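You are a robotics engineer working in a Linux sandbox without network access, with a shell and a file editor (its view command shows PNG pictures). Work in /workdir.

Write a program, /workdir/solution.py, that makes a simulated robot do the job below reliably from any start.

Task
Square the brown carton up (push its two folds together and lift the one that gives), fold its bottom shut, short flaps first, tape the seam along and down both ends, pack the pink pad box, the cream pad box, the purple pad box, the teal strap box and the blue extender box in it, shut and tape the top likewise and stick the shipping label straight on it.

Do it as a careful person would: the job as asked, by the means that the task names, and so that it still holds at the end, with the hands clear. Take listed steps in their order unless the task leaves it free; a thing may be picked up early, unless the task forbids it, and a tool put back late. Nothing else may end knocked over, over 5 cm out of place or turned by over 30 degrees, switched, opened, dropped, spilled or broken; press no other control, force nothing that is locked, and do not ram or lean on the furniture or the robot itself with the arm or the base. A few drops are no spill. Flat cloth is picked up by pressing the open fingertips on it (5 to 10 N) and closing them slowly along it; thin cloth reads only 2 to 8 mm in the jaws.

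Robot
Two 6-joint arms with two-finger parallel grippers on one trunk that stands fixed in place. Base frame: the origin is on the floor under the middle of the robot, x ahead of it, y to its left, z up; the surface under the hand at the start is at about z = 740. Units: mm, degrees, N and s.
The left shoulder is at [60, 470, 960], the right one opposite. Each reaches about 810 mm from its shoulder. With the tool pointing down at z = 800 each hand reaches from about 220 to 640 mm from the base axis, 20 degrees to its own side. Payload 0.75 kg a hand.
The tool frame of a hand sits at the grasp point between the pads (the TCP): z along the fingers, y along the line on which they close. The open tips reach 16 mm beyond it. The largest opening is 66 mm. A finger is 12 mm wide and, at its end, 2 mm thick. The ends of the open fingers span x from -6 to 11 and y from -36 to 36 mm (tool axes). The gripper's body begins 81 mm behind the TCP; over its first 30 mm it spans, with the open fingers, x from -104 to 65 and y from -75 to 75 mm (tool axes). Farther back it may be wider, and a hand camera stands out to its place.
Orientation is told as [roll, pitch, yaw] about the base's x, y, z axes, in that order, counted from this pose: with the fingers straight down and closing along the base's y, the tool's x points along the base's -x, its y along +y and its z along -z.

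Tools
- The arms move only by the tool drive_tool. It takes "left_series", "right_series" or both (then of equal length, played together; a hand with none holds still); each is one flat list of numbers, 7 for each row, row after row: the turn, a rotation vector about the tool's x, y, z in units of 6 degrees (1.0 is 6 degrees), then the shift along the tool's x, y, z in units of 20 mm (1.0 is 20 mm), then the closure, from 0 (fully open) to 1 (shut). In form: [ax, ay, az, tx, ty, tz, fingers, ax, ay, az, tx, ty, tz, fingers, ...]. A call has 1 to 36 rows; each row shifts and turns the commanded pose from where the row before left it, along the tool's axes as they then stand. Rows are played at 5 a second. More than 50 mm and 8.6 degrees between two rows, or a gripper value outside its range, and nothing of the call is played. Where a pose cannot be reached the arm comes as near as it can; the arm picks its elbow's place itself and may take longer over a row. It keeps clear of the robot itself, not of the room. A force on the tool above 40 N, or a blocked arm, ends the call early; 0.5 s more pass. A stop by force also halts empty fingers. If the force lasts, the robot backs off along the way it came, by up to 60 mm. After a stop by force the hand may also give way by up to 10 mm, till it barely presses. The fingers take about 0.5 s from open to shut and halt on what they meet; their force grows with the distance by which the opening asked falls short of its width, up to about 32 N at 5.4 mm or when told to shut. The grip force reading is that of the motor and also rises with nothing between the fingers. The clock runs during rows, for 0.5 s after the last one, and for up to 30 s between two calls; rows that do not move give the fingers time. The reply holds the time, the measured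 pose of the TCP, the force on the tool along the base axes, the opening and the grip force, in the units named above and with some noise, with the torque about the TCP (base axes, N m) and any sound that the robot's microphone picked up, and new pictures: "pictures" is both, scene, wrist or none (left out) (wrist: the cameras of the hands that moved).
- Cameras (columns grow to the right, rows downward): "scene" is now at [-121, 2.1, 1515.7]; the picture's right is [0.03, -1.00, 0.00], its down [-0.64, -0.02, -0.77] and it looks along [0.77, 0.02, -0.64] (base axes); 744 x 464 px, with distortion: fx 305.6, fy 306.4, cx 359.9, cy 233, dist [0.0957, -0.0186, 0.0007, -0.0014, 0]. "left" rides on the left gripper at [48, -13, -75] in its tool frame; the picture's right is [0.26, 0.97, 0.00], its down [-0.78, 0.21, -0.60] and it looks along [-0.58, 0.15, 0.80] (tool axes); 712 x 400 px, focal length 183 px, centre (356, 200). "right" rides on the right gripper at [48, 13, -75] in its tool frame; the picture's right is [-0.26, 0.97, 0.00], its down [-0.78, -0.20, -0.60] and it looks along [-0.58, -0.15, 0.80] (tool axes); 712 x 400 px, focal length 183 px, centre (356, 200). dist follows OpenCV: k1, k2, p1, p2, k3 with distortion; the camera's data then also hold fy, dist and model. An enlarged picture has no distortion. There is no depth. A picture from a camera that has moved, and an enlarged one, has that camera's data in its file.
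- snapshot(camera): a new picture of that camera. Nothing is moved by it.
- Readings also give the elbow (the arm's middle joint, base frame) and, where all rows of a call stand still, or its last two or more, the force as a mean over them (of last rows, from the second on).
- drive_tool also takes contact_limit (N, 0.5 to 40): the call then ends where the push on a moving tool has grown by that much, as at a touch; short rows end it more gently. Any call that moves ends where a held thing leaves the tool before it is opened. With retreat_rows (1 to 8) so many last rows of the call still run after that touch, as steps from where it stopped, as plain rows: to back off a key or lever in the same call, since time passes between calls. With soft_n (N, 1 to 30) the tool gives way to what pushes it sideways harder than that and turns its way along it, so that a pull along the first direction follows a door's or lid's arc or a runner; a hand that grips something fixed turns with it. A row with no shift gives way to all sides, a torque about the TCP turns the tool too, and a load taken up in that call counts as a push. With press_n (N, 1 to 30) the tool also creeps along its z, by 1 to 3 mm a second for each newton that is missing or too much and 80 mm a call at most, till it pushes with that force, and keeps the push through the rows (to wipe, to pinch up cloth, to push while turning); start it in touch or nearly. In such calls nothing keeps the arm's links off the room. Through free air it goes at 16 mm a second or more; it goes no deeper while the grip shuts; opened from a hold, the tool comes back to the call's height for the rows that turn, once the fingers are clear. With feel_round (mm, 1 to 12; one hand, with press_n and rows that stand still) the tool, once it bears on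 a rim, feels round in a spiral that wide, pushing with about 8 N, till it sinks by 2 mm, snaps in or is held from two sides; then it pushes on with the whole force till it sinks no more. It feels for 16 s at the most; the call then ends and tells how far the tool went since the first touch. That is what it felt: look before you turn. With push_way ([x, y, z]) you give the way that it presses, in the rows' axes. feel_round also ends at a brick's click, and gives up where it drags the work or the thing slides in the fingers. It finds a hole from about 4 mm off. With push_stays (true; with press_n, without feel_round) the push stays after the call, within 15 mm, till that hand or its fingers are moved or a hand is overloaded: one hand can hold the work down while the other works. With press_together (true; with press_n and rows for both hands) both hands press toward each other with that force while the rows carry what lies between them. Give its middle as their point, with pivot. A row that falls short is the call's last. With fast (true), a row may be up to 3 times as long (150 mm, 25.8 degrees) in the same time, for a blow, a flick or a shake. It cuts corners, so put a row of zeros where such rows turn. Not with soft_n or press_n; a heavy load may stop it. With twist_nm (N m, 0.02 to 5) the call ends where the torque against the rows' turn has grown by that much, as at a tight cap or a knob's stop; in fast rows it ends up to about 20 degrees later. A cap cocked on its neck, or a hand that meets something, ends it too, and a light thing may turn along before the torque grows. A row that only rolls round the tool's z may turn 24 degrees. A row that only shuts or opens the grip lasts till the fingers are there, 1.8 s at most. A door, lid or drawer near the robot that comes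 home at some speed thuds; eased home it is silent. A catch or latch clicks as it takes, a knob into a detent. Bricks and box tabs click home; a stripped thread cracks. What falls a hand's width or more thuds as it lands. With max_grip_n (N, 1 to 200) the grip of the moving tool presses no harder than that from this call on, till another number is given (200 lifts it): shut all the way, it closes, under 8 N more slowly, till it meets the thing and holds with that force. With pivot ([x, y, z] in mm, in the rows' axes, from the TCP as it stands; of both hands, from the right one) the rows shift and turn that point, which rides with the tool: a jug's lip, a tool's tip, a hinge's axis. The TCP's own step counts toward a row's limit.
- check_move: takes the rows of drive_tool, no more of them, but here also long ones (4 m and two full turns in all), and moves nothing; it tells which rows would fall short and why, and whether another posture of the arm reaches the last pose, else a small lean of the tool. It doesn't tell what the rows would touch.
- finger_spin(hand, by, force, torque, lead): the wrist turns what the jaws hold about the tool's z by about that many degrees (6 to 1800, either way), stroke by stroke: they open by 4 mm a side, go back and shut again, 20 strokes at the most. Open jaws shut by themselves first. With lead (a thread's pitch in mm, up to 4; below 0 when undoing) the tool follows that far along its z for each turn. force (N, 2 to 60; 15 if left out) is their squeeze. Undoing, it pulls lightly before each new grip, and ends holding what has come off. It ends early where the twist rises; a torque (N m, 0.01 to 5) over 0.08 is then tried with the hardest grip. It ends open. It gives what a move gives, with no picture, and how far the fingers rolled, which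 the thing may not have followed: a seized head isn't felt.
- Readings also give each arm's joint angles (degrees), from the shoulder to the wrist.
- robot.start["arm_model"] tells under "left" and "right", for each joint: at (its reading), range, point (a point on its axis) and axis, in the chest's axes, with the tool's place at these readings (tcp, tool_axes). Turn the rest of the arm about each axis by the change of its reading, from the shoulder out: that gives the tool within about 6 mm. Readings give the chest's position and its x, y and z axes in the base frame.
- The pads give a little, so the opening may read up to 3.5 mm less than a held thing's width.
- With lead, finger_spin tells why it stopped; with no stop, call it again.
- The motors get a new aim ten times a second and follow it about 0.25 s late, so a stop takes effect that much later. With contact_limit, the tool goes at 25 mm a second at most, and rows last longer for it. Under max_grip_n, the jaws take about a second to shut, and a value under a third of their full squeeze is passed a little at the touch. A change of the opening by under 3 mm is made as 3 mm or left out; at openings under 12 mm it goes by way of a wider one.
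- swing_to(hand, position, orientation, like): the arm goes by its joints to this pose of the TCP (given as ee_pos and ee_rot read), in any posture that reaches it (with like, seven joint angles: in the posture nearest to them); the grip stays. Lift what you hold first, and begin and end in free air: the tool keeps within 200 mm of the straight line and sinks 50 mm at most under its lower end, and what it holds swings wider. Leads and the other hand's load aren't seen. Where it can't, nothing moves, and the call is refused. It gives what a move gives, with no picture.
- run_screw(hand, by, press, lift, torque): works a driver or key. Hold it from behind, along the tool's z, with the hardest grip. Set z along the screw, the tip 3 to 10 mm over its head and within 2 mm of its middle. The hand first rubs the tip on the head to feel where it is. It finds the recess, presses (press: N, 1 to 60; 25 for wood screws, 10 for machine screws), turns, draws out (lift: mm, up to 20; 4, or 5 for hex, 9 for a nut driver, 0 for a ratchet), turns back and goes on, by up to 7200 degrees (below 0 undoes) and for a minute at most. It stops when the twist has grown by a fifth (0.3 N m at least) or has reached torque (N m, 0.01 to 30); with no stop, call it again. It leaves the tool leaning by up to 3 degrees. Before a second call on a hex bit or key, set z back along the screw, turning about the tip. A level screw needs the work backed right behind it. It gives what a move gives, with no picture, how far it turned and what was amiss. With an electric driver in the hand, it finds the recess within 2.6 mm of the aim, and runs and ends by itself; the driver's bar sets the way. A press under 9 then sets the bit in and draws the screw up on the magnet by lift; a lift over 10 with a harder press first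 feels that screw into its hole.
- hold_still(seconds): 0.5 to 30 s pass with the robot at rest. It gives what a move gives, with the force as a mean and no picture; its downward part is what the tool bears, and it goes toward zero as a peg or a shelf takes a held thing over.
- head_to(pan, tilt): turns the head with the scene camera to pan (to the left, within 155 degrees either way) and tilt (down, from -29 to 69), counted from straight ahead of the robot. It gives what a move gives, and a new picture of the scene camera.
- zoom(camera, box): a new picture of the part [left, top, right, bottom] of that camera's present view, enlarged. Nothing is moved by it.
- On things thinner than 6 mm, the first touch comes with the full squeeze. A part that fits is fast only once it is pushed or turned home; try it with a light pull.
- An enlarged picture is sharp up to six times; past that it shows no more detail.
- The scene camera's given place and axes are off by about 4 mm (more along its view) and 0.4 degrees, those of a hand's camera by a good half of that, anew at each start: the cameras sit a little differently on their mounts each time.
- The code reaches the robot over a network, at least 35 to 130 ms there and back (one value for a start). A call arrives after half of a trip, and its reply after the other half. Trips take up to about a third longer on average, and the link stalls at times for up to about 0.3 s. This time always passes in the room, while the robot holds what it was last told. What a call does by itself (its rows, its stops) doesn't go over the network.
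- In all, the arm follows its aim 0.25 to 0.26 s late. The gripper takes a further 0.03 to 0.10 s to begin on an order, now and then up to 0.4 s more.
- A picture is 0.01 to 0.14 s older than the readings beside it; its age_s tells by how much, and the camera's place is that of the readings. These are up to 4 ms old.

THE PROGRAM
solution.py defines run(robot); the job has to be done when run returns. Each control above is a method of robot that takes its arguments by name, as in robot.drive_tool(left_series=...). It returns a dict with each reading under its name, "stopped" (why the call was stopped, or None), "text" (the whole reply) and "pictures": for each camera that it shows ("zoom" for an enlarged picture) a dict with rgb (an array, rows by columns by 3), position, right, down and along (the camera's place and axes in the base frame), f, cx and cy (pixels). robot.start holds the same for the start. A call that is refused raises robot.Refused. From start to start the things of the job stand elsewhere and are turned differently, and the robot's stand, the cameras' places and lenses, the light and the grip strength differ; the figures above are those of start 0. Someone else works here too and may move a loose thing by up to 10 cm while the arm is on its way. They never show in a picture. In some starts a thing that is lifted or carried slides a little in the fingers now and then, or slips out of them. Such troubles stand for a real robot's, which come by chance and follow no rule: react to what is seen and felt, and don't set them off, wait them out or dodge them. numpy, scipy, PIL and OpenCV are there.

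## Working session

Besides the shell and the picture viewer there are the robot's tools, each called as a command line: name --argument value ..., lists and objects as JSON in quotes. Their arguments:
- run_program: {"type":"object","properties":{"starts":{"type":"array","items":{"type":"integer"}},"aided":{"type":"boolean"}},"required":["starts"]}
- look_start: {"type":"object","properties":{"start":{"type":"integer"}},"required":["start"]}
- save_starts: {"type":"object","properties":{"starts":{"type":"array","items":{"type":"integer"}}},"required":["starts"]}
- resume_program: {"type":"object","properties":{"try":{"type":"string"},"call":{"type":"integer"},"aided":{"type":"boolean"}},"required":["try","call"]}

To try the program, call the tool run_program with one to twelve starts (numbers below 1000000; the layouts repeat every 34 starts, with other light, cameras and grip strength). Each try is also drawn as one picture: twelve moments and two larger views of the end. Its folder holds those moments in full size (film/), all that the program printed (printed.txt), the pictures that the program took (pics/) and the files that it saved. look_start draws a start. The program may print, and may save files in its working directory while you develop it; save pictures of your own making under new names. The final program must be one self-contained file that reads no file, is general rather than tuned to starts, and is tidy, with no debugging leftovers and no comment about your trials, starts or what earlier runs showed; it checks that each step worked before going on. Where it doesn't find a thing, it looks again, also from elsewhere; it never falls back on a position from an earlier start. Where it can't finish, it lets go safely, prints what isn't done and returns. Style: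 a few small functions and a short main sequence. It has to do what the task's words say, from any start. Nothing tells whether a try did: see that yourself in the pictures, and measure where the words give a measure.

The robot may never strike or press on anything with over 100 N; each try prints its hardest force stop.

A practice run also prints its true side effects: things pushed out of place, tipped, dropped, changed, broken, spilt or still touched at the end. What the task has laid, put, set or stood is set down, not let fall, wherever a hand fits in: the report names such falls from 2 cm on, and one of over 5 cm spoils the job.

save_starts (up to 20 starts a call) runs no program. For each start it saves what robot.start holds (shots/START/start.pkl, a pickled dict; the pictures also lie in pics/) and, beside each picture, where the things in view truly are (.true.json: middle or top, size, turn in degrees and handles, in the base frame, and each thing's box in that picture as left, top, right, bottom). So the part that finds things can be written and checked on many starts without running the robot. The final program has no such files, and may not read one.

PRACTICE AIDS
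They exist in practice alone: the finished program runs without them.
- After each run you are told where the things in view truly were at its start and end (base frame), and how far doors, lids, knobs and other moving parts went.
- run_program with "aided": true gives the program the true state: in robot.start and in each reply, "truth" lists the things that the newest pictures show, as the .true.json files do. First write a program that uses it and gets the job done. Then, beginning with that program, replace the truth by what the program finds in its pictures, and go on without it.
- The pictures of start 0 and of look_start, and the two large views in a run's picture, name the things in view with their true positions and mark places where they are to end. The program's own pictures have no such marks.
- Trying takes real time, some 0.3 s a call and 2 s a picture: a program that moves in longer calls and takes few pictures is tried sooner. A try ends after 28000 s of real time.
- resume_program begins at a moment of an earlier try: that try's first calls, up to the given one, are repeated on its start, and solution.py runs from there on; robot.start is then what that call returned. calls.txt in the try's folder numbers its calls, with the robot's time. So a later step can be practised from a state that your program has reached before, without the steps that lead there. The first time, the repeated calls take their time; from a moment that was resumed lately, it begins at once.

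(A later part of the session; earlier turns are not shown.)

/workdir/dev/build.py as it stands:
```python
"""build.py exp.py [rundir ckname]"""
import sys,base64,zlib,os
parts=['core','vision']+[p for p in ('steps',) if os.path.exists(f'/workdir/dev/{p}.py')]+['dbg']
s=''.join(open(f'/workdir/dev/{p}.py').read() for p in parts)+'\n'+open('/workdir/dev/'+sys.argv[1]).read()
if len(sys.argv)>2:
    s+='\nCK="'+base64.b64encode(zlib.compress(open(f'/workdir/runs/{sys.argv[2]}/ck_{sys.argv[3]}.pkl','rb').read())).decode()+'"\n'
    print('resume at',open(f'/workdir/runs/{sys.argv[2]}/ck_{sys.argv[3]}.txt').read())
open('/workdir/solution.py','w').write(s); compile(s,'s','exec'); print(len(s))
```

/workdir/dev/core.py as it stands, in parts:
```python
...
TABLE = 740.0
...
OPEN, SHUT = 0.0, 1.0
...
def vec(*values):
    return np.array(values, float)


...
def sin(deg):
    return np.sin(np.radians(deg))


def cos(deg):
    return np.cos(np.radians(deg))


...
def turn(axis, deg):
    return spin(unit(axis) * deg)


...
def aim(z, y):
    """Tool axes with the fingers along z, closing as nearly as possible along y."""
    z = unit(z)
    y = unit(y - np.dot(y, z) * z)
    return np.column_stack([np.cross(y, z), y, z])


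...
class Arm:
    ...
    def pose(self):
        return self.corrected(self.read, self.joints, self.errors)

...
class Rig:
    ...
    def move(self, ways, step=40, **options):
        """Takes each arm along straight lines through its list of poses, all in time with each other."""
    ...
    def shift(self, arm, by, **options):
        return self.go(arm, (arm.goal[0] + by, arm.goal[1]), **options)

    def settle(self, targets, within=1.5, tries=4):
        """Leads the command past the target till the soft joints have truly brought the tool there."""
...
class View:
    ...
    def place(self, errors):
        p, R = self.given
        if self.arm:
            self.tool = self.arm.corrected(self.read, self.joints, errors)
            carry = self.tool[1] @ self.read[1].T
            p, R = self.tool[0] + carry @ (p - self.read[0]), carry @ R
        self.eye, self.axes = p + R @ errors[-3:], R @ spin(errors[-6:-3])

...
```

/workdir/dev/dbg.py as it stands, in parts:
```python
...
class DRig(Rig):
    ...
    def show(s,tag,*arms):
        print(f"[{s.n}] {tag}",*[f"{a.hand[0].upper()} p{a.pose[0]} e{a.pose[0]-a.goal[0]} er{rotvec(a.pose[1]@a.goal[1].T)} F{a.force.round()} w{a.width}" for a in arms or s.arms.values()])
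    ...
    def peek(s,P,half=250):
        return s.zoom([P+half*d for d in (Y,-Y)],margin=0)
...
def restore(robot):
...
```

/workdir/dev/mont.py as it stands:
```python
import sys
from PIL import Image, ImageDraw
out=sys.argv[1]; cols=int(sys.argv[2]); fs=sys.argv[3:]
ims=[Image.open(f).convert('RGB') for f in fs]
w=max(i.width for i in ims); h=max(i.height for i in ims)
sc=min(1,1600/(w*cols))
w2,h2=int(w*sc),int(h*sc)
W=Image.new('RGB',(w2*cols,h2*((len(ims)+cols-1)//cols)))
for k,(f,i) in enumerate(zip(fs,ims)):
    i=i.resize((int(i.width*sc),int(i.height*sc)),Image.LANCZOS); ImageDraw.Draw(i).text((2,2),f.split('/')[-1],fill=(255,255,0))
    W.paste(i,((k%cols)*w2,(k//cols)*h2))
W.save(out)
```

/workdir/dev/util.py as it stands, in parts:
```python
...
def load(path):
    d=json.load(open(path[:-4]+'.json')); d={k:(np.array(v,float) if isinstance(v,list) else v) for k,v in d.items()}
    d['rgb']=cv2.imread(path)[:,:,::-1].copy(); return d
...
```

```bash
cd /workdir; cat > dev/e7.py <<'EOF'
def tip(p,R): return p-16*R[:,2],R
def ang(g):
    T=g.truth; return [T[n]['now'] for n in g.seen if n.endswith('wall')][:1], T['brown carton']['tilt']
def run(robot):
    g,st=restore(robot); L,Rt=g.left,g.right; place=st['place']
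    C=vec(*place[:2],TABLE); u=turn(Z,place[2])@X; v=np.cross(Z,u)
    first=True
    for tl,tr,zr,mode in ((22,8,5,0),(30,5,5,1),(30,30,11,2),(22,0,5,0)):
        RL=aim(-cos(tl)*Z+sin(tl)*u,v if mode==0 else -u); RR=aim(-cos(tr)*Z-sin(tr)*u,-v if mode<2 else -u)
        zl=2 if mode==0 else -1
        if first:
            g.move({L:[tip(C-218*u+200*Z,RL),tip(C-218*u+20*Z,RL)],Rt:[(*tip(C+218*u-20*v+200*Z,RR),SHUT),tip(C+218*u-20*v+20*Z,RR)]}); g.peek(C,300)
        else:
            c=g.truth['brown carton']; u=turn(Z,c['yaw'])@X; v=np.cross(Z,u); C=vec(*c['centre'][:2],TABLE)+85*u+vec(4,0,0)
            g.move({L:[(L.pose[0]+90*Z,L.goal[1]),(*tip(C-218*u-20*v*(mode>0)+110*Z,RL),float(mode>0)),tip(C-218*u-20*v*(mode>0)+20*Z,RL)],Rt:[(Rt.pose[0]+90*Z,Rt.goal[1]),tip(C+218*u-20*v+110*Z,RR),tip(C+218*u-20*v+20*Z,RR)]})
        first=False
        g.move({L:[tip(C-214*u-20*v*(mode>0)+zl*Z,RL)],Rt:[tip(C+216*u-20*v+zr*Z,RR)]},step=10)
        g.settle({Rt:tip(C+216*u-20*v+zr*Z,RR)}); g.show('down')
        g.shift(Rt,-22*u,step=4); g.shift(Rt,-12*u,step=3); print(Rt.pose[0],Rt.force,L.pose[0],L.force,ang(g))
        for k in range(4):
            g.shift(Rt,6*Z-1.5*u,step=3); print('up',Rt.pose[0],Rt.force,ang(g))
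        g.peek(C,300)
        if ang(g)[0][0] not in (2,178): return
        g.shift(Rt,-22*Z,step=3)
        g.move({Rt:[(Rt.pose[0]+12*u+4*Z,Rt.goal[1])],L:[(L.pose[0]-5*u+10*Z,L.goal[1])]},step=6); print(ang(g))
EOF
python3 dev/build.py e7.py 012_start6 cal
```

```text
resume at 22 24.9
31090
```

resume_program --try "012_start6" --call 22 --aided true

```text
start 6: the program ran to its end; ended at 41 s after 13 calls; force stops 0; side effects: order carton is still touched; order carton left is still touched; order carton back is still touched; picture: runs/014_start6/film.png
truly, at the start (base frame, mm): brown carton middle [420.0, -65.0, 742.0], turned -90.0 degrees; pink pad box middle [493.0, 284.0, 767.0], turned 3.0 degrees; brown carton inside top [375.0, -65.0, 828.0], turned -90.0 degrees; cream pad box middle [348.0, 282.0, 767.0], turned -2.0 degrees; purple pad box middle [538.0, 198.0, 767.0], turned 1.0 degrees; teal strap box middle [415.0, 197.0, 764.0], turned 4.0 degrees; blue extender box middle [303.0, 196.0, 764.0], turned -3.0 degrees; shipping label middle [654.0, -275.0, 815.0], turned -90.0 degrees; goods board middle [423.0, 240.0, 744.0], turned -89.0 degrees; brown carton left bottom flap middle [330.0, -30.0, 749.0], turned to 0.0 degrees (shut 90.0, open 0.0); brown carton front bottom flap middle [326.0, -65.0, 742.0], turned to 0.0 degrees (shut 90.0, open 0.0); brown carton left wall middle [420.0, -30.0, 749.0], turned to 2.0 degrees (shut 90.0, open 0.0); brown carton back bottom flap middle [326.0, -235.0, 752.0], turned to 0.0 degrees (shut 90.0, open 0.0); brown carton back wall middle [420.0, -235.0, 752.0], turned to 178.0 degrees (shut 90.0, open 0.0); brown carton left top flap middle [510.0, -30.0, 749.0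], turned to 0.0 degrees (shut 90.0, open 0.0); brown carton front top flap middle [514.0, -65.0, 742.0], turned to 0.0 degrees (shut 90.0, open 0.0)
truly, at the end (base frame, mm): brown carton middle [425.0, -56.0, 742.0], turned -90.0 degrees; pink pad box middle [493.0, 284.0, 767.0], turned 3.0 degrees; brown carton inside top [381.0, -56.0, 829.0], turned -90.0 degrees; cream pad box middle [348.0, 282.0, 767.0], turned -2.0 degrees; purple pad box middle [538.0, 198.0, 767.0], turned 1.0 degrees; teal strap box middle [415.0, 197.0, 764.0], turned 4.0 degrees; blue extender box middle [303.0, 196.0, 764.0], turned -3.0 degrees; shipping label middle [654.0, -275.0, 815.0], turned -90.0 degrees; brown carton left wall middle [426.0, -19.0, 759.0], turned to 8.8 degrees (shut 90.0, open 0.0); brown carton right wall middle [424.0, -260.0, 755.0], turned to 8.8 degrees (shut 90.0, open 0.0); red tape gun middle [440.0, -455.0, 769.0], turned 10.0 degrees; brown carton right bottom flap middle [334.0, -259.0, 755.0], turned to -0.0 degrees (shut 90.0, open 0.0); brown carton back wall middle [424.0, -224.0, 772.0], turned to 171.2 degrees (shut 90.0, open 0.0); brown carton left bottom flap middle [336.0, -19.0, 759.0], turned to 0.0 degrees (shut 90.0, open 0.0); brown carton left top flap middle [516.0, -20.0, 759.0], turned to 0.0 degrees (shut 90.0, open 0.0); brown carton right top flap middle [514.0, -261.0, 755.0], turned to -0.0 degrees (shut 90.0, open 0.0)
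truly, parts that move: brown carton left bottom flap turns from 90 (shut) to 0 (open) degrees: 0 at the start, 0 to 0 on the way, 0 at the end; brown carton front bottom flap turns from 90 (shut) to 0 (open) degrees: 0 at the start, 0 to 0 on the way, 0 at the end; brown carton left wall turns from 90 (shut) to 0 (open) degrees: 2 at the start, 2 to 8.8 on the way, 8.8 at the end; brown carton back bottom flap turns from 90 (shut) to 0 (open) degrees: 0 at the start, 0 to 0 on the way, 0 at the end; brown carton back wall turns from 90 (shut) to 0 (open) degrees: 178 at the start, 171.2 to 178 on the way, 171.2 at the end; brown carton left top flap turns from 90 (shut) to 0 (open) degrees: 0 at the start, 0 to 0 on the way, 0 at the end; brown carton front top flap turns from 90 (shut) to 0 (open) degrees: 0 at the start, 0 to 0 on the way, 0 at the end; brown carton right bottom flap turns from 90 (shut) to 0 (open) degrees: -0 at the start, -0 to -0 on the way, -0 at the end
[28] down L p[426.   66.  759.1] e[ 1.1 -3.1  2.2] er[-0.1 -0.2 -0.3] F[-8.  8.  5.] w66.0 R p[ 403.7 -369.7  761.3] e[-0.7  0.5 -1.7] er[-0.1  0.3  0. ] F[ 6.  2. -6.] w0.0
[ 409.3 -354.7  763.1] [ -9.9 -23.6   5.4] [429.1  69.1 758.6] [-7.  11.2  9.7] ([2.0], 0)
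up [ 409.5 -354.   765.2] [  1.2 -19.3  -9.4] ([2.8], 0)
up [ 409.5 -353.2  771.1] [  4.3 -21.2  -8.1] ([4.7], 0)
up [ 409.  -352.1  777.4] [  0.8 -22.3  -8.2] ([6.9], 0)
up [ 408.9 -351.6  783.1] [ -1.4 -22.5  -7.7] ([8.8], 0)
```

```bash
cd /workdir && cat dev/core.py
```

```text
"""Erect a carton, tape its bottom, pack it, tape its top and label it.

Lengths are in mm, angles in degrees. A pose is (position, rotation matrix) in the base frame.
"""
import cv2
import numpy as np
from scipy.optimize import least_squares
from scipy.spatial.transform import Rotation

HANDS = ("left", "right")
X, Y, Z = np.eye(3)
TABLE = 740.0
DOWN = np.diag([-1.0, 1.0, -1.0])
SHOULDER = {"left": np.array([60.0, 470.0, 960.0]), "right": np.array([60.0, -470.0, 960.0])}
MIRROR = {"left": np.array([-1, 1, 1, -1, 1, -1]), "right": np.ones(6)}
JOINT_RANGE = np.array([[-175, -104, 2, -175, -105, -175], [175, 70, 178, 175, 126, 175]])
OPEN, SHUT = 0.0, 1.0


class Failed(Exception):
    """A step of the job could not be done."""


# ---------------------------------------------------------------- geometry

def vec(*values):
    return np.array(values, float)


def norm(v):
    return float(np.linalg.norm(v))


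def unit(v):
    return np.asarray(v, float) / norm(v)


def sin(deg):
    return np.sin(np.radians(deg))


def cos(deg):
    return np.cos(np.radians(deg))


def wrap(deg, period=360):
    return (deg + period / 2) % period - period / 2


def heading(v):
    return float(np.degrees(np.arctan2(v[1], v[0])))


def spin(rotvec):
    return cv2.Rodrigues(np.radians(np.asarray(rotvec, float)))[0]


def turn(axis, deg):
    return spin(unit(axis) * deg)


def rotvec(R):
    return Rotation.from_matrix(R).as_rotvec(degrees=True)


def aim(z, y):
    """Tool axes with the fingers along z, closing as nearly as possible along y."""
    z = unit(z)
    y = unit(y - np.dot(y, z) * z)
    return np.column_stack([np.cross(y, z), y, z])


def between(a, b, share):
    return a[0] + (b[0] - a[0]) * share, a[1] @ spin(rotvec(a[1].T @ b[1]) * share)


def forward(hand, q):
    R = turn(Z, q[0]) @ turn(Y, q[1])
    elbow = SHOULDER[hand] + R @ vec(60, 0, 300)
    R = R @ turn(Y, q[2])
    wrist = elbow + 300 * R[:, 2]
    R = R @ turn(Z, q[3]) @ turn(Y, q[4]) @ turn(Z, q[5])
    return wrist + 200 * R[:, 2], R


def inverse(hand, p, R, flipped=False):
    """Joint angles for a pose; out of reach, those of the stretched arm."""
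    w = p - 200 * R[:, 2] - SHOULDER[hand]
    upper, fore = np.hypot(60, 300), 300.0
    d = min(norm(w), upper + fore - 0.01)
    lean = np.degrees(np.arctan2(np.hypot(w[0], w[1]), w[2]))
    shoulder = lean - np.degrees(np.arccos((upper**2 + d**2 - fore**2) / (2 * upper * d)) + np.arctan2(60, 300))
    forearm = lean + np.degrees(np.arccos((fore**2 + d**2 - upper**2) / (2 * fore * d)))
    M = (turn(Z, heading(w)) @ turn(Y, forearm)).T @ R
    roll, pitch, twist = heading(M[:, 2]), np.degrees(np.arccos(np.clip(M[2, 2], -1, 1))), heading([-M[2, 0], M[2, 1]])
    if flipped:
        roll, pitch, twist = wrap(roll + 180), -pitch, wrap(twist + 180)
    return vec(heading(w), shoulder, forearm - shoulder, roll, pitch, twist)


def slack(hand, p, R, flipped=False):
    """Degrees left to the nearest joint limit, to the stretched elbow or to the straight wrist."""
    q = inverse(hand, p, R, flipped)
    return min((q - JOINT_RANGE[0]).min(), (JOINT_RANGE[1] - q).min(), q[2] - 20, abs(q[4]) - 5)


# ---------------------------------------------------------------- the robot

class Arm:
    """One arm: its calibration, its last reading and the pose that it is told to hold."""

    def __init__(self, hand):
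        self.hand = hand
        self.errors = np.zeros(15)  # joint zeros, place of the base, turn and shift of the camera
        self.closure, self.sense = OPEN, np.zeros(6)

    def update(self, reply):
        get = lambda name: np.array(reply[f"{self.hand}_{name}"], float)
        self.read = get("ee_pos"), Rotation.from_euler("xyz", get("ee_rot"), degrees=True).as_matrix() @ DOWN
        self.joints = np.delete(get("joint angles"), 2) * MIRROR[self.hand]
        self.force, self.width = get("force"), float(get("gripper_width"))
        self.flipped = self.joints[4] < 0

    def corrected(self, read, joints, errors):
        (p0, R0), (p1, R1) = forward(self.hand, joints), forward(self.hand, joints + errors[:6])
        return read[0] + p1 - p0 + errors[6:9], R1 @ R0.T @ read[1]

    @property
    def pose(self):
        return self.corrected(self.read, self.joints, self.errors)

    def rest(self):
        """Takes the measured pose as the commanded one, as the robot does after a stop."""
        self.told, self.goal, self.aimed = self.read, self.pose, self.joints

    def order(self, p, R, flipped):
        """What to ask for, against zero errors, sag and friction, so that the tool truly gets to (p, R)."""
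        q = inverse(self.hand, p - self.errors[6:9], R, flipped) - self.errors[:6]
        self.sense = np.clip(self.sense + (q - self.aimed) / 0.15, -1, 1)
        self.goal, self.aimed = (p, R), q
        height = lambda q: (lambda p, R: p[2] - 100 * R[2, 2])(*forward(self.hand, q))
        lever = np.array([height(q) - height(q + d) for d in np.eye(6)]) / np.radians(1000)
        sag = vec(0, 3, 0, 3.3, 3.3, 0) * lever + vec(0, -0.2, 0.5, 0, 0, 0)
        friction = vec(0.2, 0.35 + 1.25 * abs(lever[1]), 0.45, 0.18, 0.2, 0.2)
        return forward(self.hand, q - sag + friction * self.sense)


class Rig:
    """Moves the arms to true poses in the base frame and takes calibrated pictures."""

    def __init__(self, robot):
        self.robot = robot
        self.arms = {hand: Arm(hand) for hand in HANDS}
        self.left, self.right = self.arms.values()
        self.scene_errors = np.zeros(6)
        self.scene, self.white = None, {}
        for arm in self.arms.values():
            arm.update(robot.start)
            arm.rest()

    def call(self, name, **args):
        reply = getattr(self.robot, name)(**args)
        if "left_ee_pos" in reply:
            for arm in self.arms.values():
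                arm.update(reply)
        return reply

    def swing(self, arm, p, R, flipped=False):
        p, R = arm.order(p, R, flipped)
        like = np.insert(inverse(arm.hand, p, R, flipped) * MIRROR[arm.hand], 2, 0)
        angles = Rotation.from_matrix(R @ DOWN).as_euler("xyz", degrees=True)
        reply = self.call("swing_to", hand=arm.hand, position=p.tolist(), orientation=angles.tolist(), like=like.tolist())
        arm.told = p, R
        if reply["stopped"]:
            arm.rest()
        return not reply["stopped"]

    def play(self, paths, **options):
        """Plays one pose a row for each arm in paths. Tells whether it got through unstopped."""
        count = max(map(len, paths.values()))
        for first in range(0, count, 36):
            series = {}
            for arm, path in paths.items():
                rows = series[f"{arm.hand}_series"] = []
                for i in range(first, min(count, first + 36)):
                    p, R, *closure = path[min(i, len(path) - 1)]
                    arm.closure = closure[0] if closure else arm.closure
                    p, R = arm.order(p, R, arm.flipped)
                    shift, twist = arm.told[1].T @ (p - arm.told[0]), rotvec(arm.told[1].T @ R)
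                    shift, twist = shift / max(1, norm(shift) / 49.5), twist / max(1, norm(twist) / 8.5)
                    arm.told = arm.told[0] + arm.told[1] @ shift, arm.told[1] @ spin(twist)
                    rows += [*(twist / 6).tolist(), *(shift / 20).tolist(), float(arm.closure)]
            if self.call("drive_tool", **series, **options)["stopped"]:
                for arm in paths:
                    arm.rest()
                return False
        return True

    def move(self, ways, step=40, **options):
        """Takes each arm along straight lines through its list of poses, all in time with each other."""
        paths = {arm: [arm.goal] for arm in ways}
        for leg in range(max(map(len, ways.values()))):
            ends = {arm: way[min(leg, len(way) - 1)] for arm, way in ways.items()}
            starts = {arm: path[-1] for arm, path in paths.items()}
            rows = max(max(norm(ends[a][0] - starts[a][0]) / step, norm(rotvec(starts[a][1].T @ ends[a][1])) / 7.5) for a in ways)
            rows = max(1, int(np.ceil(rows)))
            for arm, end in ends.items():
                paths[arm] += [(*between(starts[arm], end, (i + 1) / rows), *end[2:]) for i in range(rows)]
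        return self.play({arm: path[1:] for arm, path in paths.items()}, **options)

    def go(self, arm, *way, **options):
        return self.move({arm: way}, **options)

    def shift(self, arm, by, **options):
        return self.go(arm, (arm.goal[0] + by, arm.goal[1]), **options)

    def settle(self, targets, within=1.5, tries=4):
        """Leads the command past the target till the soft joints have truly brought the tool there."""
        for _ in range(tries):
            off = {arm: (p - arm.pose[0], rotvec(R @ arm.pose[1].T)) for arm, (p, R) in targets.items()}
            paths = {arm: [(arm.goal[0] + 0.8 * d, spin(0.8 * w) @ arm.goal[1])] * 2
                     for arm, (d, w) in off.items() if norm(d) > within or norm(w) > within}
            if not paths:
                break
            self.play(paths)

    def grip(self, arm, closure, **options):
        self.play({arm: [(*arm.goal, closure)] * 3}, **options)
        return arm.width

    def look_ahead(self):
        self.scene = View(self, "scene", self.call("head_to", pan=0, tilt=45)["pictures"]["scene"])
        return self.scene

    def snap(self, camera):
        return View(self, camera, self.call("snapshot", camera=camera)["pictures"][camera])

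    def zoom(self, points, view=None, margin=0.12):
        """An enlarged picture of the part of a camera's view that holds these points."""
        view = view or self.scene
        pixels, size = view.project(points), np.array(view.rgb.shape[1::-1])
        middle, span = (pixels.max(0) + pixels.min(0)) / 2, np.ptp(pixels, axis=0)
        half = size / 2 * np.clip((span / size).max() * (1 + 2 * margin), 1 / 6, 0.9)
        middle = np.clip(middle, half, size - half)
        box = [int(round(c)) for c in (*(middle - half), *(middle + half))]
        return View(self, view.camera, self.call("zoom", camera=view.camera, box=box)["pictures"]["zoom"])


# ---------------------------------------------------------------- pictures

class View:
    """A picture, with its colours balanced and its camera put where it truly is."""

    def __init__(self, rig, camera, picture):
        self.camera, self.rgb = camera, picture["rgb"]
        self.focal = vec(picture["f"], picture.get("fy", picture["f"]))
        self.centre = vec(picture["cx"], picture["cy"]) - 0.5
        self.dist = np.array(picture.get("dist", np.zeros(5)), float)
        axes = np.column_stack([picture["right"], picture["down"], picture["along"]])
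        self.given = np.array(picture["position"], float), Rotation.from_matrix(axes).as_matrix()
        self.arm = rig.arms.get(camera)
        if self.arm:
            self.read, self.joints = self.arm.read, self.arm.joints
        self.place(self.arm.errors if self.arm else rig.scene_errors)
        if camera not in rig.white:
            rig.white[camera] = white_of(self.rgb)
        self.colour = cv2.GaussianBlur(self.rgb.astype(np.float32), (0, 0), 0.8) / rig.white[camera]

    def place(self, errors):
        p, R = self.given
        if self.arm:
            self.tool = self.arm.corrected(self.read, self.joints, errors)
            carry = self.tool[1] @ self.read[1].T
            p, R = self.tool[0] + carry @ (p - self.read[0]), carry @ R
        self.eye, self.axes = p + R @ errors[-3:], R @ spin(errors[-6:-3])

    def project(self, points):
        local = (np.reshape(points, (-1, 3)) - self.eye) @ self.axes
        xy = local[:, :2] / np.maximum(local[:, 2:], 1.0)
        r2 = np.minimum((xy**2).sum(1, keepdims=True), 3.0)
        return self.centre + self.focal * xy * (1 + self.dist[0] * r2 + self.dist[1] * r2**2)

    def onto(self, pixels, z):
        """The points at height z that these pixels show."""
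        xy = seen = (np.reshape(pixels, (-1, 2)) - self.centre) / self.focal
        for _ in range(6):
            r2 = (xy**2).sum(1, keepdims=True)
            xy = seen / (1 + self.dist[0] * r2 + self.dist[1] * r2**2)
        rays = np.c_[xy, np.ones(len(xy))] @ self.axes.T
        return self.eye + rays * (z - self.eye[2]) / np.minimum(rays[:, 2:], -1e-3)

    def sample(self, image, pixels):
        """Values of an image at these pixels; not a number outside it."""
        maps = np.reshape(pixels, (-1, np.shape(pixels)[-2], 2)).astype(np.float32)
        values = cv2.remap(image, maps[..., 0], maps[..., 1], cv2.INTER_LINEAR, borderValue=(np.nan,) * 3)
        return values.reshape(np.shape(pixels)[:-1] + image.shape[2:])


def white_of(rgb):
    """The camera's colour cast, from the grey room that fills most of a wide picture."""
    pixels = cv2.blur(rgb.astype(np.float32), (5, 5)).reshape(-1, 3) + 1
    pixels = pixels[(pixels.mean(1) > np.percentile(pixels.mean(1), 50)) & (pixels.max(1) < 250)]
    tint = np.log(pixels / pixels[:, 1:2])
    grey = np.median(tint, axis=0)
    for reach in (0.2, 0.1, 0.05):
        near = np.abs(tint - grey).max(1) < reach
        grey = np.median(tint[near], axis=0) if near.any() else grey
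    return (np.exp(grey) * np.median(pixels[near, 1] if near.any() else pixels[:, 1])).astype(np.float32)


def tints(colour):
    """Brightness, red against blue, and green against both."""
    r, g, b = np.moveaxis(np.log(np.maximum(colour, 0) + 0.02), -1, 0)
    return colour.max(-1), r - b, g - (r + b) / 2
```

```bash
cd /workdir && cat dev/vision.py && cat dev/dbg.py && cat dev/e7.py && cat dev/build.py dev/see.sh; ls
```

```text
def card_mask(view):
    """Where a picture shows bare brown card."""
    light, warm, green = tints(view.colour)
    return (light > 0.22) & (warm > 0.3) & (warm < 1.0) & (green > -0.03) & (green < 0.2)


def blobs(mask, least=40):
    """The outlines of a mask's patches in pixels, largest first."""
    mask = cv2.morphologyEx(mask.astype(np.uint8), cv2.MORPH_OPEN, np.ones((3, 3), np.uint8))
    found = cv2.findContours(mask, cv2.RETR_EXTERNAL, cv2.CHAIN_APPROX_NONE)[0]
    return [c[:, 0].astype(float) for c in sorted(found, key=cv2.contourArea, reverse=True) if cv2.contourArea(c) >= least]


def rectangle(points):
    """Middle, heading of the long side, length and width of the least rectangle round some points."""
    middle, (a, b), angle = cv2.minAreaRect(points[:, :2].astype(np.float32))
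    return np.array(middle), wrap(angle + (90 if b > a else 0), 180), max(a, b), min(a, b)


class Target:
    """How a kind of thing stands out in a picture: where it is, where it may be hidden, and a signal for its edges."""

    def __init__(self, view, mask, signal, hidden=None):
        self.view = view
        hidden = tints(view.colour)[0] < 0.2 if hidden is None else hidden
        self.layers = np.dstack([mask, hidden, signal]).astype(np.float32)


def card_target(view):
    return Target(view, card_mask(view), view.colour[..., 0] - view.colour[..., 2])


def outline(view, solids, spacing=7):
    """Points on the outline of some convex solids, as blends of two corners, with outward normals."""
    corners, first = np.vstack(solids), np.cumsum([0] + [len(s) for s in solids])
    pixels = np.clip(view.project(corners), -3000, 3000)
    cover = np.zeros(view.rgb.shape[:2], np.uint8)
    rows = []
    for a, b in zip(first, first[1:]):
        hull = a + cv2.convexHull(pixels[a:b].astype(np.float32), returnPoints=False)[:, 0]
        cv2.fillConvexPoly(cover, np.round(pixels[hull] * 16).astype(np.int32), 1, shift=4)
        for i, j in zip(hull, np.roll(hull, -1)):
            side = pixels[j] - pixels[i]
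            count = int(min(norm(side), 1500) / spacing)
            rows += [(i, j, (k + 0.5) / count, side[1] / norm(side), -side[0] / norm(side)) for k in range(count)]
    rows = np.reshape(rows, (-1, 5))
    blend = np.zeros((len(rows), len(corners)))
    blend[np.arange(len(rows)), rows[:, 0].astype(int)] = 1 - rows[:, 2]
    blend[np.arange(len(rows)), rows[:, 1].astype(int)] = rows[:, 2]
    if not len(rows):
        return blend, rows[:, 3:]
    beyond = view.project(blend @ corners)[:, None] + rows[:, None, 3:] * vec(2, 5)[:, None]
    free = view.sample(cover.astype(np.float32), beyond).max(1) < 0.5
    return blend[free], rows[free, 3:]


def find_edges(target, solids, reach):
    """Matches the solids' outline with the thing's edges in the picture, within reach pixels."""
    blend, normals = outline(target.view, solids)
    if not len(blend):
        return blend, normals, normals, 0
    pixels = target.view.project(blend @ np.vstack(solids))
    steps = np.arange(-reach - 4, reach + 4.1, 0.5)
    mask, hidden, signal = np.moveaxis(target.view.sample(target.layers, pixels[:, None] + normals[:, None] * steps[:, None]), -1, 0)
    fall = np.nan_to_num(signal[:, 6:-10] - signal[:, 10:-6])
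    plain = (mask[:, :-16] > 0.5) & (mask[:, 16:] < 0.5) & (hidden[:, 16:] < 0.5)
    score = np.where(plain, fall, 0) / (1 + (steps[8:-8] / reach) ** 2)
    best = score[:, 1:-1].argmax(1) + 1
    a, b, c = (fall[np.arange(len(best)), best + k] for k in (-1, 0, 1))
    offset = steps[8 + best] + 0.25 * np.clip((a - c) / np.minimum(a - 2 * b + c, -1e-6), -2, 2)
    good = score.max(1) > 0.02
    in_sight = good | (hidden[:, len(steps) // 2 + 8] < 0.5)
    return blend[good], normals[good], (pixels + normals * offset[:, None])[good], in_sight.sum()


def fit(targets, shape, start, spread, reaches=(25, 12, 6, 4), prepare=None, expected=None):
    """Adjusts the parameters of shape (a list of convex solids) till its outline lies on the edges seen.

    spread tells how far each may be from what is expected. Returns them, and the share of the
    outline in sight that then matches, for each picture.
    """
    values, spread = np.array(start, float), np.array(spread, float)
    expected = values.copy() if expected is None else expected

    def misses(values):
        if prepare:
            prepare(values)
        corners = np.vstack(shape(values))
        return [((t.view.project(blend @ corners) - seen) * normals).sum(1) for t, (blend, normals, seen, _) in zip(targets, edges)]

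    for reach in reaches:
        if prepare:
            prepare(values)
        edges = [find_edges(t, shape(values), reach) for t in targets]
        for _ in range(3):
            miss = np.concatenate(misses(values))
            slopes = np.column_stack([(np.concatenate(misses(values + d)) - miss) * 100 for d in np.diag(spread / 100)])
            scale = reach / 5
            weight = 0.3 / (scale**2 + miss**2)
            values += spread * np.linalg.solve((slopes.T * weight) @ slopes + np.eye(len(values)),
                                               -(slopes.T * weight) @ miss - (values - expected) / spread)
    return values, [(np.abs(m) < 2.5).sum() / max(e[3], 12) for m, e in zip(misses(values), edges)]


# ---------------------------------------------------------------- calibration

def placed(solids, x, y, yaw, z=TABLE):
    R = turn(Z, yaw)
    return [s @ R.T + vec(x, y, z) for s in solids]


def flat_carton():
    """The upper faces of the flat carton. x runs from fold to fold, the raised one ahead."""
    def sheet(x0, x1, half, z0, z1):
        return np.array([(x, y, z) for x, z in ((x0, z0), (x1, z1)) for y in (-half, half)], float)
    return [sheet(-206, -35, 47, 7.5, 13.5), sheet(-202.5, -38, 133.5, 7.5, 13.5), sheet(-35, 206, 51, 13.5, 13.5),
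            sheet(-32, 202.5, 137, 13.5, 13.5), sheet(-202.5, 32, 137, 3.5, 3.5), sheet(38, 202.5, 133.5, 3.5, 9.5)]


def park(rig, *arms):
    for arm in arms or rig.arms.values():
        side = np.sign(SHOULDER[arm.hand][1])
        rig.swing(arm, vec(220, 400 * side, 1090), turn(Z, -20 * side) @ DOWN)


def find_flat_carton(rig):
    """x, y and heading of the flat carton, and the enlarged picture that shows it."""
    view = rig.look_ahead()
    mask = card_mask(view) & (tints(view.colour)[0] > 0.5)
    for blob in blobs(mask, 1500):
        middle, yaw, length, width = rectangle(view.onto(blob, TABLE + 10))
        if abs(length - 412) < 50 and abs(width - 276) < 60:
            guess = [*middle, wrap(yaw + 90, 180) - 90]
            target = card_target(rig.zoom(np.vstack(placed(flat_carton(), *guess))))
            place, match = fit([target], lambda v: placed(flat_carton(), *v), guess, [20, 20, 4], (45, 25, 12, 6))
            return place, target
    raise Failed("the flat carton was not found")


def survey_poses(arm, middle):
    """Four unlike postures from which a hand's camera sees a place on the table."""
    out = (middle - SHOULDER[arm.hand]) * vec(1, 1, 0)
    ahead, side = unit(out), np.cross(Z, unit(out))
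    for back, aside, height, twist in ((30, 0, 270, 0), (50, 120, 240, 50), (140, 0, 340, 0), (50, -110, 240, -50)):
        p = middle - (back + 0.85 * max(0, norm(out) - 560)) * ahead + aside * side + height * Z
        yield p, aim(middle - p, side) @ turn(Z, twist) @ turn(Y, 10)


def calibrate(rig):
    """Finds the joints' zero errors and the cameras' mounting errors from many views of the flat carton."""
    place, target = find_flat_carton(rig)
    targets = [target]
    for arm in rig.arms.values():
        for pose in survey_poses(arm, vec(*place[:2], TABLE)):
            rig.swing(arm, *pose)
            targets.append(card_target(rig.snap(arm.hand)))
        park(rig, arm)
    parts = {"scene": slice(3, 9), "left": slice(9, 24), "right": slice(24, 39)}

    def prepare(values):
        for t in targets:
            t.view.place(values[parts[t.view.camera]])

    arm_spread = [2, 0.7, 0.7, 3, 2, 3, 3, 3, 1.5, 0.25, 0.25, 0.25, 2, 2, 2]
    values, match = fit(targets, lambda v: placed(flat_carton(), *v[:3]), [*place] + [0] * 36,
                        [20, 20, 3, 0.4, 0.4, 0.4, 4, 4, 6] + 2 * arm_spread, (45, 30, 20, 12, 6, 4, 3), prepare)
    rig.scene_errors, rig.left.errors, rig.right.errors = (values[part] for part in parts.values())
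    rig.scene.place(rig.scene_errors)
    for arm in rig.arms.values():
        arm.goal = arm.pose
    return values[:3], match
import json, time, pickle
np.set_printoptions(precision=1,suppress=True,linewidth=200)
class DRig(Rig):
    def __init__(s,robot):
        s.n=0; s.truth={}; s.seen=[]; s.reply=robot.start; s.note(robot.start); super().__init__(robot)
    def note(s,r):
        if 'truth' in r: s.seen=[t['name'] for t in r['truth']]
        for t in r.get('truth',[]): s.truth[t['name']]=t
    def call(s,name,**kw):
        r=super().call(name,**kw); s.n+=1; s.note(r)
        if 'left_ee_pos' in r:
            s.reply=r
            extra=[l[:150] for l in r['text'].split('\n') if not l.startswith(('clock','left_','right_','chest','head pan','stops so far','left joints','right joints'))]
            if extra: print('  !',s.n,extra)
        return r
    def show(s,tag,*arms):
        print(f"[{s.n}] {tag}",*[f"{a.hand[0].upper()} p{a.pose[0]} e{a.pose[0]-a.goal[0]} er{rotvec(a.pose[1]@a.goal[1].T)} F{a.force.round()} w{a.width}" for a in arms or s.arms.values()])
    def carton(s,tag=''):
        T=s.truth; c=T.get('brown carton',{})
        print(f'[{s.n}]',tag,'C' if 'brown carton' in s.seen else 'C(old)',c.get('centre'),c.get('yaw'),c.get('tilt'),'in',T.get('brown carton inside',{}).get('top'),' '.join(f"{n[13:].replace(' flap','').replace('bottom','b').replace('top','t').replace(' ','.')}={T[n]['now']:.0f}" for n in sorted(s.seen) if 'now' in T[n]),*[T[n] for n in s.seen if 'tape' in n and 'gun' not in n])
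    def peek(s,P,half=250):
        return s.zoom([P+half*d for d in (Y,-Y)],margin=0)
def savepic(name,rgb): cv2.imwrite(name,np.ascontiguousarray(rgb[:,:,::-1]))
def checkpoint(g,name,**state):
    import copy
    d={k:v for k,v in g.__dict__.items() if k not in('robot','arms','left','right','scene','reply')}
    d['reply']={k:v for k,v in g.reply.items() if k!='pictures'}
    d['_arms']={h:dict(a.__dict__) for h,a in g.arms.items()}
    d['_scene']={k:v for k,v in g.scene.__dict__.items() if k not in('rgb','colour')}; d['_shape']=g.scene.rgb.shape
    pickle.dump((d,state),open(f'ck_{name}.pkl','wb')); open(f'ck_{name}.txt','w').write(f"{g.n} {g.reply['clock']}")
def restore(robot):
    import base64,zlib,io
    d,state=pickle.loads(zlib.decompress(base64.b64decode(CK)))
    g=DRig.__new__(DRig); g.__dict__.update(d); g.robot=robot
    g.arms={h:Arm(h) for h in HANDS}; g.left,g.right=g.arms.values()
    for h in HANDS: g.arms[h].__dict__.update(d['_arms'][h])
    g.scene=View.__new__(View); g.scene.__dict__.update(d['_scene']); g.scene.rgb=np.zeros(d['_shape'],np.uint8)
    return g,state
def tip(p,R): return p-16*R[:,2],R
def ang(g):
    T=g.truth; return [T[n]['now'] for n in g.seen if n.endswith('wall')][:1], T['brown carton']['tilt']
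def run(robot):
    g,st=restore(robot); L,Rt=g.left,g.right; place=st['place']
    C=vec(*place[:2],TABLE); u=turn(Z,place[2])@X; v=np.cross(Z,u)
    first=True
    for tl,tr,zr,mode in ((22,8,5,0),(30,5,5,1),(30,30,11,2),(22,0,5,0)):
        RL=aim(-cos(tl)*Z+sin(tl)*u,v if mode==0 else -u); RR=aim(-cos(tr)*Z-sin(tr)*u,-v if mode<2 else -u)
        zl=2 if mode==0 else -1
        if first:
            g.move({L:[tip(C-218*u+200*Z,RL),tip(C-218*u+20*Z,RL)],Rt:[(*tip(C+218*u-20*v+200*Z,RR),SHUT),tip(C+218*u-20*v+20*Z,RR)]}); g.peek(C,300)
        else:
            c=g.truth['brown carton']; u=turn(Z,c['yaw'])@X; v=np.cross(Z,u); C=vec(*c['centre'][:2],TABLE)+85*u+vec(4,0,0)
            g.move({L:[(L.pose[0]+90*Z,L.goal[1]),(*tip(C-218*u-20*v*(mode>0)+110*Z,RL),float(mode>0)),tip(C-218*u-20*v*(mode>0)+20*Z,RL)],Rt:[(Rt.pose[0]+90*Z,Rt.goal[1]),tip(C+218*u-20*v+110*Z,RR),tip(C+218*u-20*v+20*Z,RR)]})
        first=False
        g.move({L:[tip(C-214*u-20*v*(mode>0)+zl*Z,RL)],Rt:[tip(C+216*u-20*v+zr*Z,RR)]},step=10)
        g.settle({Rt:tip(C+216*u-20*v+zr*Z,RR)}); g.show('down')
        g.shift(Rt,-22*u,step=4); g.shift(Rt,-12*u,step=3); print(Rt.pose[0],Rt.force,L.pose[0],L.force,ang(g))
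        for k in range(4):
            g.shift(Rt,6*Z-1.5*u,step=3); print('up',Rt.pose[0],Rt.force,ang(g))
        g.peek(C,300)
        if ang(g)[0][0] not in (2,178): return
        g.shift(Rt,-22*Z,step=3)
        g.move({Rt:[(Rt.pose[0]+12*u+4*Z,Rt.goal[1])],L:[(L.pose[0]-5*u+10*Z,L.goal[1])]},step=6); print(ang(g))
"""build.py exp.py [rundir ckname]"""
import sys,base64,zlib,os
parts=['core','vision']+[p for p in ('steps',) if os.path.exists(f'/workdir/dev/{p}.py')]+['dbg']
s=''.join(open(f'/workdir/dev/{p}.py').read() for p in parts)+'\n'+open('/workdir/dev/'+sys.argv[1]).read()
if len(sys.argv)>2:
    s+='\nCK="'+base64.b64encode(zlib.compress(open(f'/workdir/runs/{sys.argv[2]}/ck_{sys.argv[3]}.pkl','rb').read())).decode()+'"\n'
    print('resume at',open(f'/workdir/runs/{sys.argv[2]}/ck_{sys.argv[3]}.txt').read())
open('/workdir/solution.py','w').write(s); compile(s,'s','exec'); print(len(s))
#!/bin/bash
# see.sh N [cols] [dir]: montage of the last N pictures of the newest run
d=${3:-$(ls -dt /workdir/runs/* | head -1)}
python3 /workdir/dev/mont.py /workdir/view/a.png ${2:-3} $(ls $d/pics/*.png | tail -$1)
echo $d
dev
pics
runs
shots
solution.py
start0
view
```

```bash
cd /workdir && ls runs/014_start6 runs/014_start6/pics runs/014_start6/film; cat runs/014_start6/printed.txt; python3 -c "
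import json
d=json.load(open('shots/6/pics/000_scene.true.json'))
for t in (d if isinstance(d,list) else d.get('things',d)): print(t)
"
```

```text
runs/014_start6:
calls.txt
film
film.png
pics
printed.txt
solution.py

runs/014_start6/film:
00_23s.png
01_23s.png
02_29s.png
03_29s.png
04_29s.png
05_35s.png
06_35s.png
07_40s.png
08_40s.png
09_40s.png
10_41s.png
11_41s.png

runs/014_start6/pics:
030_zoom.json
030_zoom.png
043_zoom.json
043_zoom.png
[28] down L p[426.   66.  759.1] e[ 1.1 -3.1  2.2] er[-0.1 -0.2 -0.3] F[-8.  8.  5.] w66.0 R p[ 403.7 -369.7  761.3] e[-0.7  0.5 -1.7] er[-0.1  0.3  0. ] F[ 6.  2. -6.] w0.0
[ 409.3 -354.7  763.1] [ -9.9 -23.6   5.4] [429.1  69.1 758.6] [-7.  11.2  9.7] ([2.0], 0)
up [ 409.5 -354.   765.2] [  1.2 -19.3  -9.4] ([2.8], 0)
up [ 409.5 -353.2  771.1] [  4.3 -21.2  -8.1] ([4.7], 0)
up [ 409.  -352.1  777.4] [  0.8 -22.3  -8.2] ([6.9], 0)
up [ 408.9 -351.6  783.1] [ -1.4 -22.5  -7.7] ([8.8], 0)
{'name': 'brown carton', 'centre': [420.0, -65.0, 742.0], 'size': [240.0, 101.0, 4.0], 'yaw': -90.0, 'tilt': 0, 'foot_top_z': [740.0, 743.0]}
{'name': 'pink pad box', 'centre': [493.0, 284.0, 767.0], 'size': [105.0, 52.0, 38.0], 'yaw': 3.0, 'tilt': 0, 'foot_top_z': [748.0, 786.0], 'box': [299, 244, 326, 280]}
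{'name': 'brown carton inside', 'top': [375.0, -65.0, 828.0], 'size': [228.0, 158.0], 'yaw': -90.0}
{'name': 'cream pad box', 'centre': [348.0, 282.0, 767.0], 'size': [105.0, 52.0, 38.0], 'yaw': -2.0, 'tilt': 0, 'foot_top_z': [748.0, 786.0], 'box': [278, 281, 314, 326]}
{'name': 'purple pad box', 'centre': [538.0, 198.0, 767.0], 'size': [105.0, 52.0, 38.0], 'yaw': 1.0, 'tilt': 0, 'foot_top_z': [748.0, 786.0], 'box': [332, 238, 357, 273]}
{'name': 'teal strap box', 'centre': [415.0, 197.0, 764.0], 'size': [75.0, 45.0, 32.0], 'yaw': 4.0, 'tilt': 0, 'foot_top_z': [748.0, 780.0], 'box': [324, 273, 345, 303]}
{'name': 'blue extender box', 'centre': [303.0, 196.0, 764.0], 'size': [75.0, 45.0, 32.0], 'yaw': -3.0, 'tilt': 0, 'foot_top_z': [748.0, 780.0], 'box': [310, 305, 337, 341]}
{'name': 'shipping label', 'centre': [654.0, -275.0, 815.0], 'size': [76.0, 114.0, 0.0], 'yaw': -90.0, 'tilt': 0, 'foot_top_z': [814.0, 816.0], 'box': [493, 223, 526, 255]}
{'name': 'goods board', 'centre': [423.0, 240.0, 744.0], 'size': [170.0, 350.0, 8.0], 'yaw': -89.0, 'tilt': 0, 'foot_top_z': [740.0, 748.0], 'box': [268, 240, 361, 352]}
{'name': 'brown carton left bottom flap', 'centre': [330.0, -30.0, 749.0], 'handles': [[295.0, -57.0, 750.0]], 'moves': 'turns', 'axis': [0.0, -1.0, 0.03], 'pivot': [373.0, -30.0, 749.0], 'now': 0.0, 'shut_open': [90.0, 0.0], 'box': [379, 312, 449, 355]}
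{'name': 'brown carton front bottom flap', 'centre': [326.0, -65.0, 742.0], 'handles': [[291.0, -26.0, 742.0]], 'moves': 'turns', 'axis': [0.0, 1.0, 0.0], 'pivot': [369.0, -65.0, 742.0], 'now': 0.0, 'shut_open': [90.0, 0.0], 'box': [379, 326, 479, 365]}
{'name': 'brown carton left wall', 'centre': [420.0, -30.0, 749.0], 'moves': 'turns', 'axis': [-1.0, 0.0, 0.0], 'pivot': [420.0, -115.0, 750.0], 'now': 2.0, 'shut_open': [90.0, 0.0], 'box': [383, 285, 449, 323]}
{'name': 'brown carton back bottom flap', 'centre': [326.0, -235.0, 752.0], 'handles': [[292.0, -274.0, 752.0]], 'moves': 'turns', 'axis': [0.0, -1.0, 0.0], 'pivot': [369.0, -235.0, 752.0], 'now': 0.0, 'shut_open': [90.0, 0.0], 'box': [450, 325, 561, 380]}
{'name': 'brown carton back wall', 'centre': [420.0, -235.0, 752.0], 'moves': 'turns', 'axis': [-1.0, 0.0, 0.0], 'pivot': [420.0, -355.0, 750.0], 'now': 178.0, 'shut_open': [90.0, 0.0], 'box': [448, 291, 554, 344]}
{'name': 'brown carton left top flap', 'centre': [510.0, -30.0, 749.0], 'handles': [[545.0, -30.0, 749.0]], 'moves': 'turns', 'axis': [0.0, 1.0, -0.03], 'pivot': [467.0, -30.0, 749.0], 'now': 0.0, 'shut_open': [90.0, 0.0], 'box': [389, 263, 448, 293]}
{'name': 'brown carton front top flap', 'centre': [514.0, -65.0, 742.0], 'handles': [[549.0, -65.0, 742.0]], 'moves': 'turns', 'axis': [0.0, -1.0, 0.0], 'pivot': [471.0, -65.0, 742.0], 'now': 0.0, 'shut_open': [90.0, 0.0], 'box': [448, 271, 450, 293]}
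```

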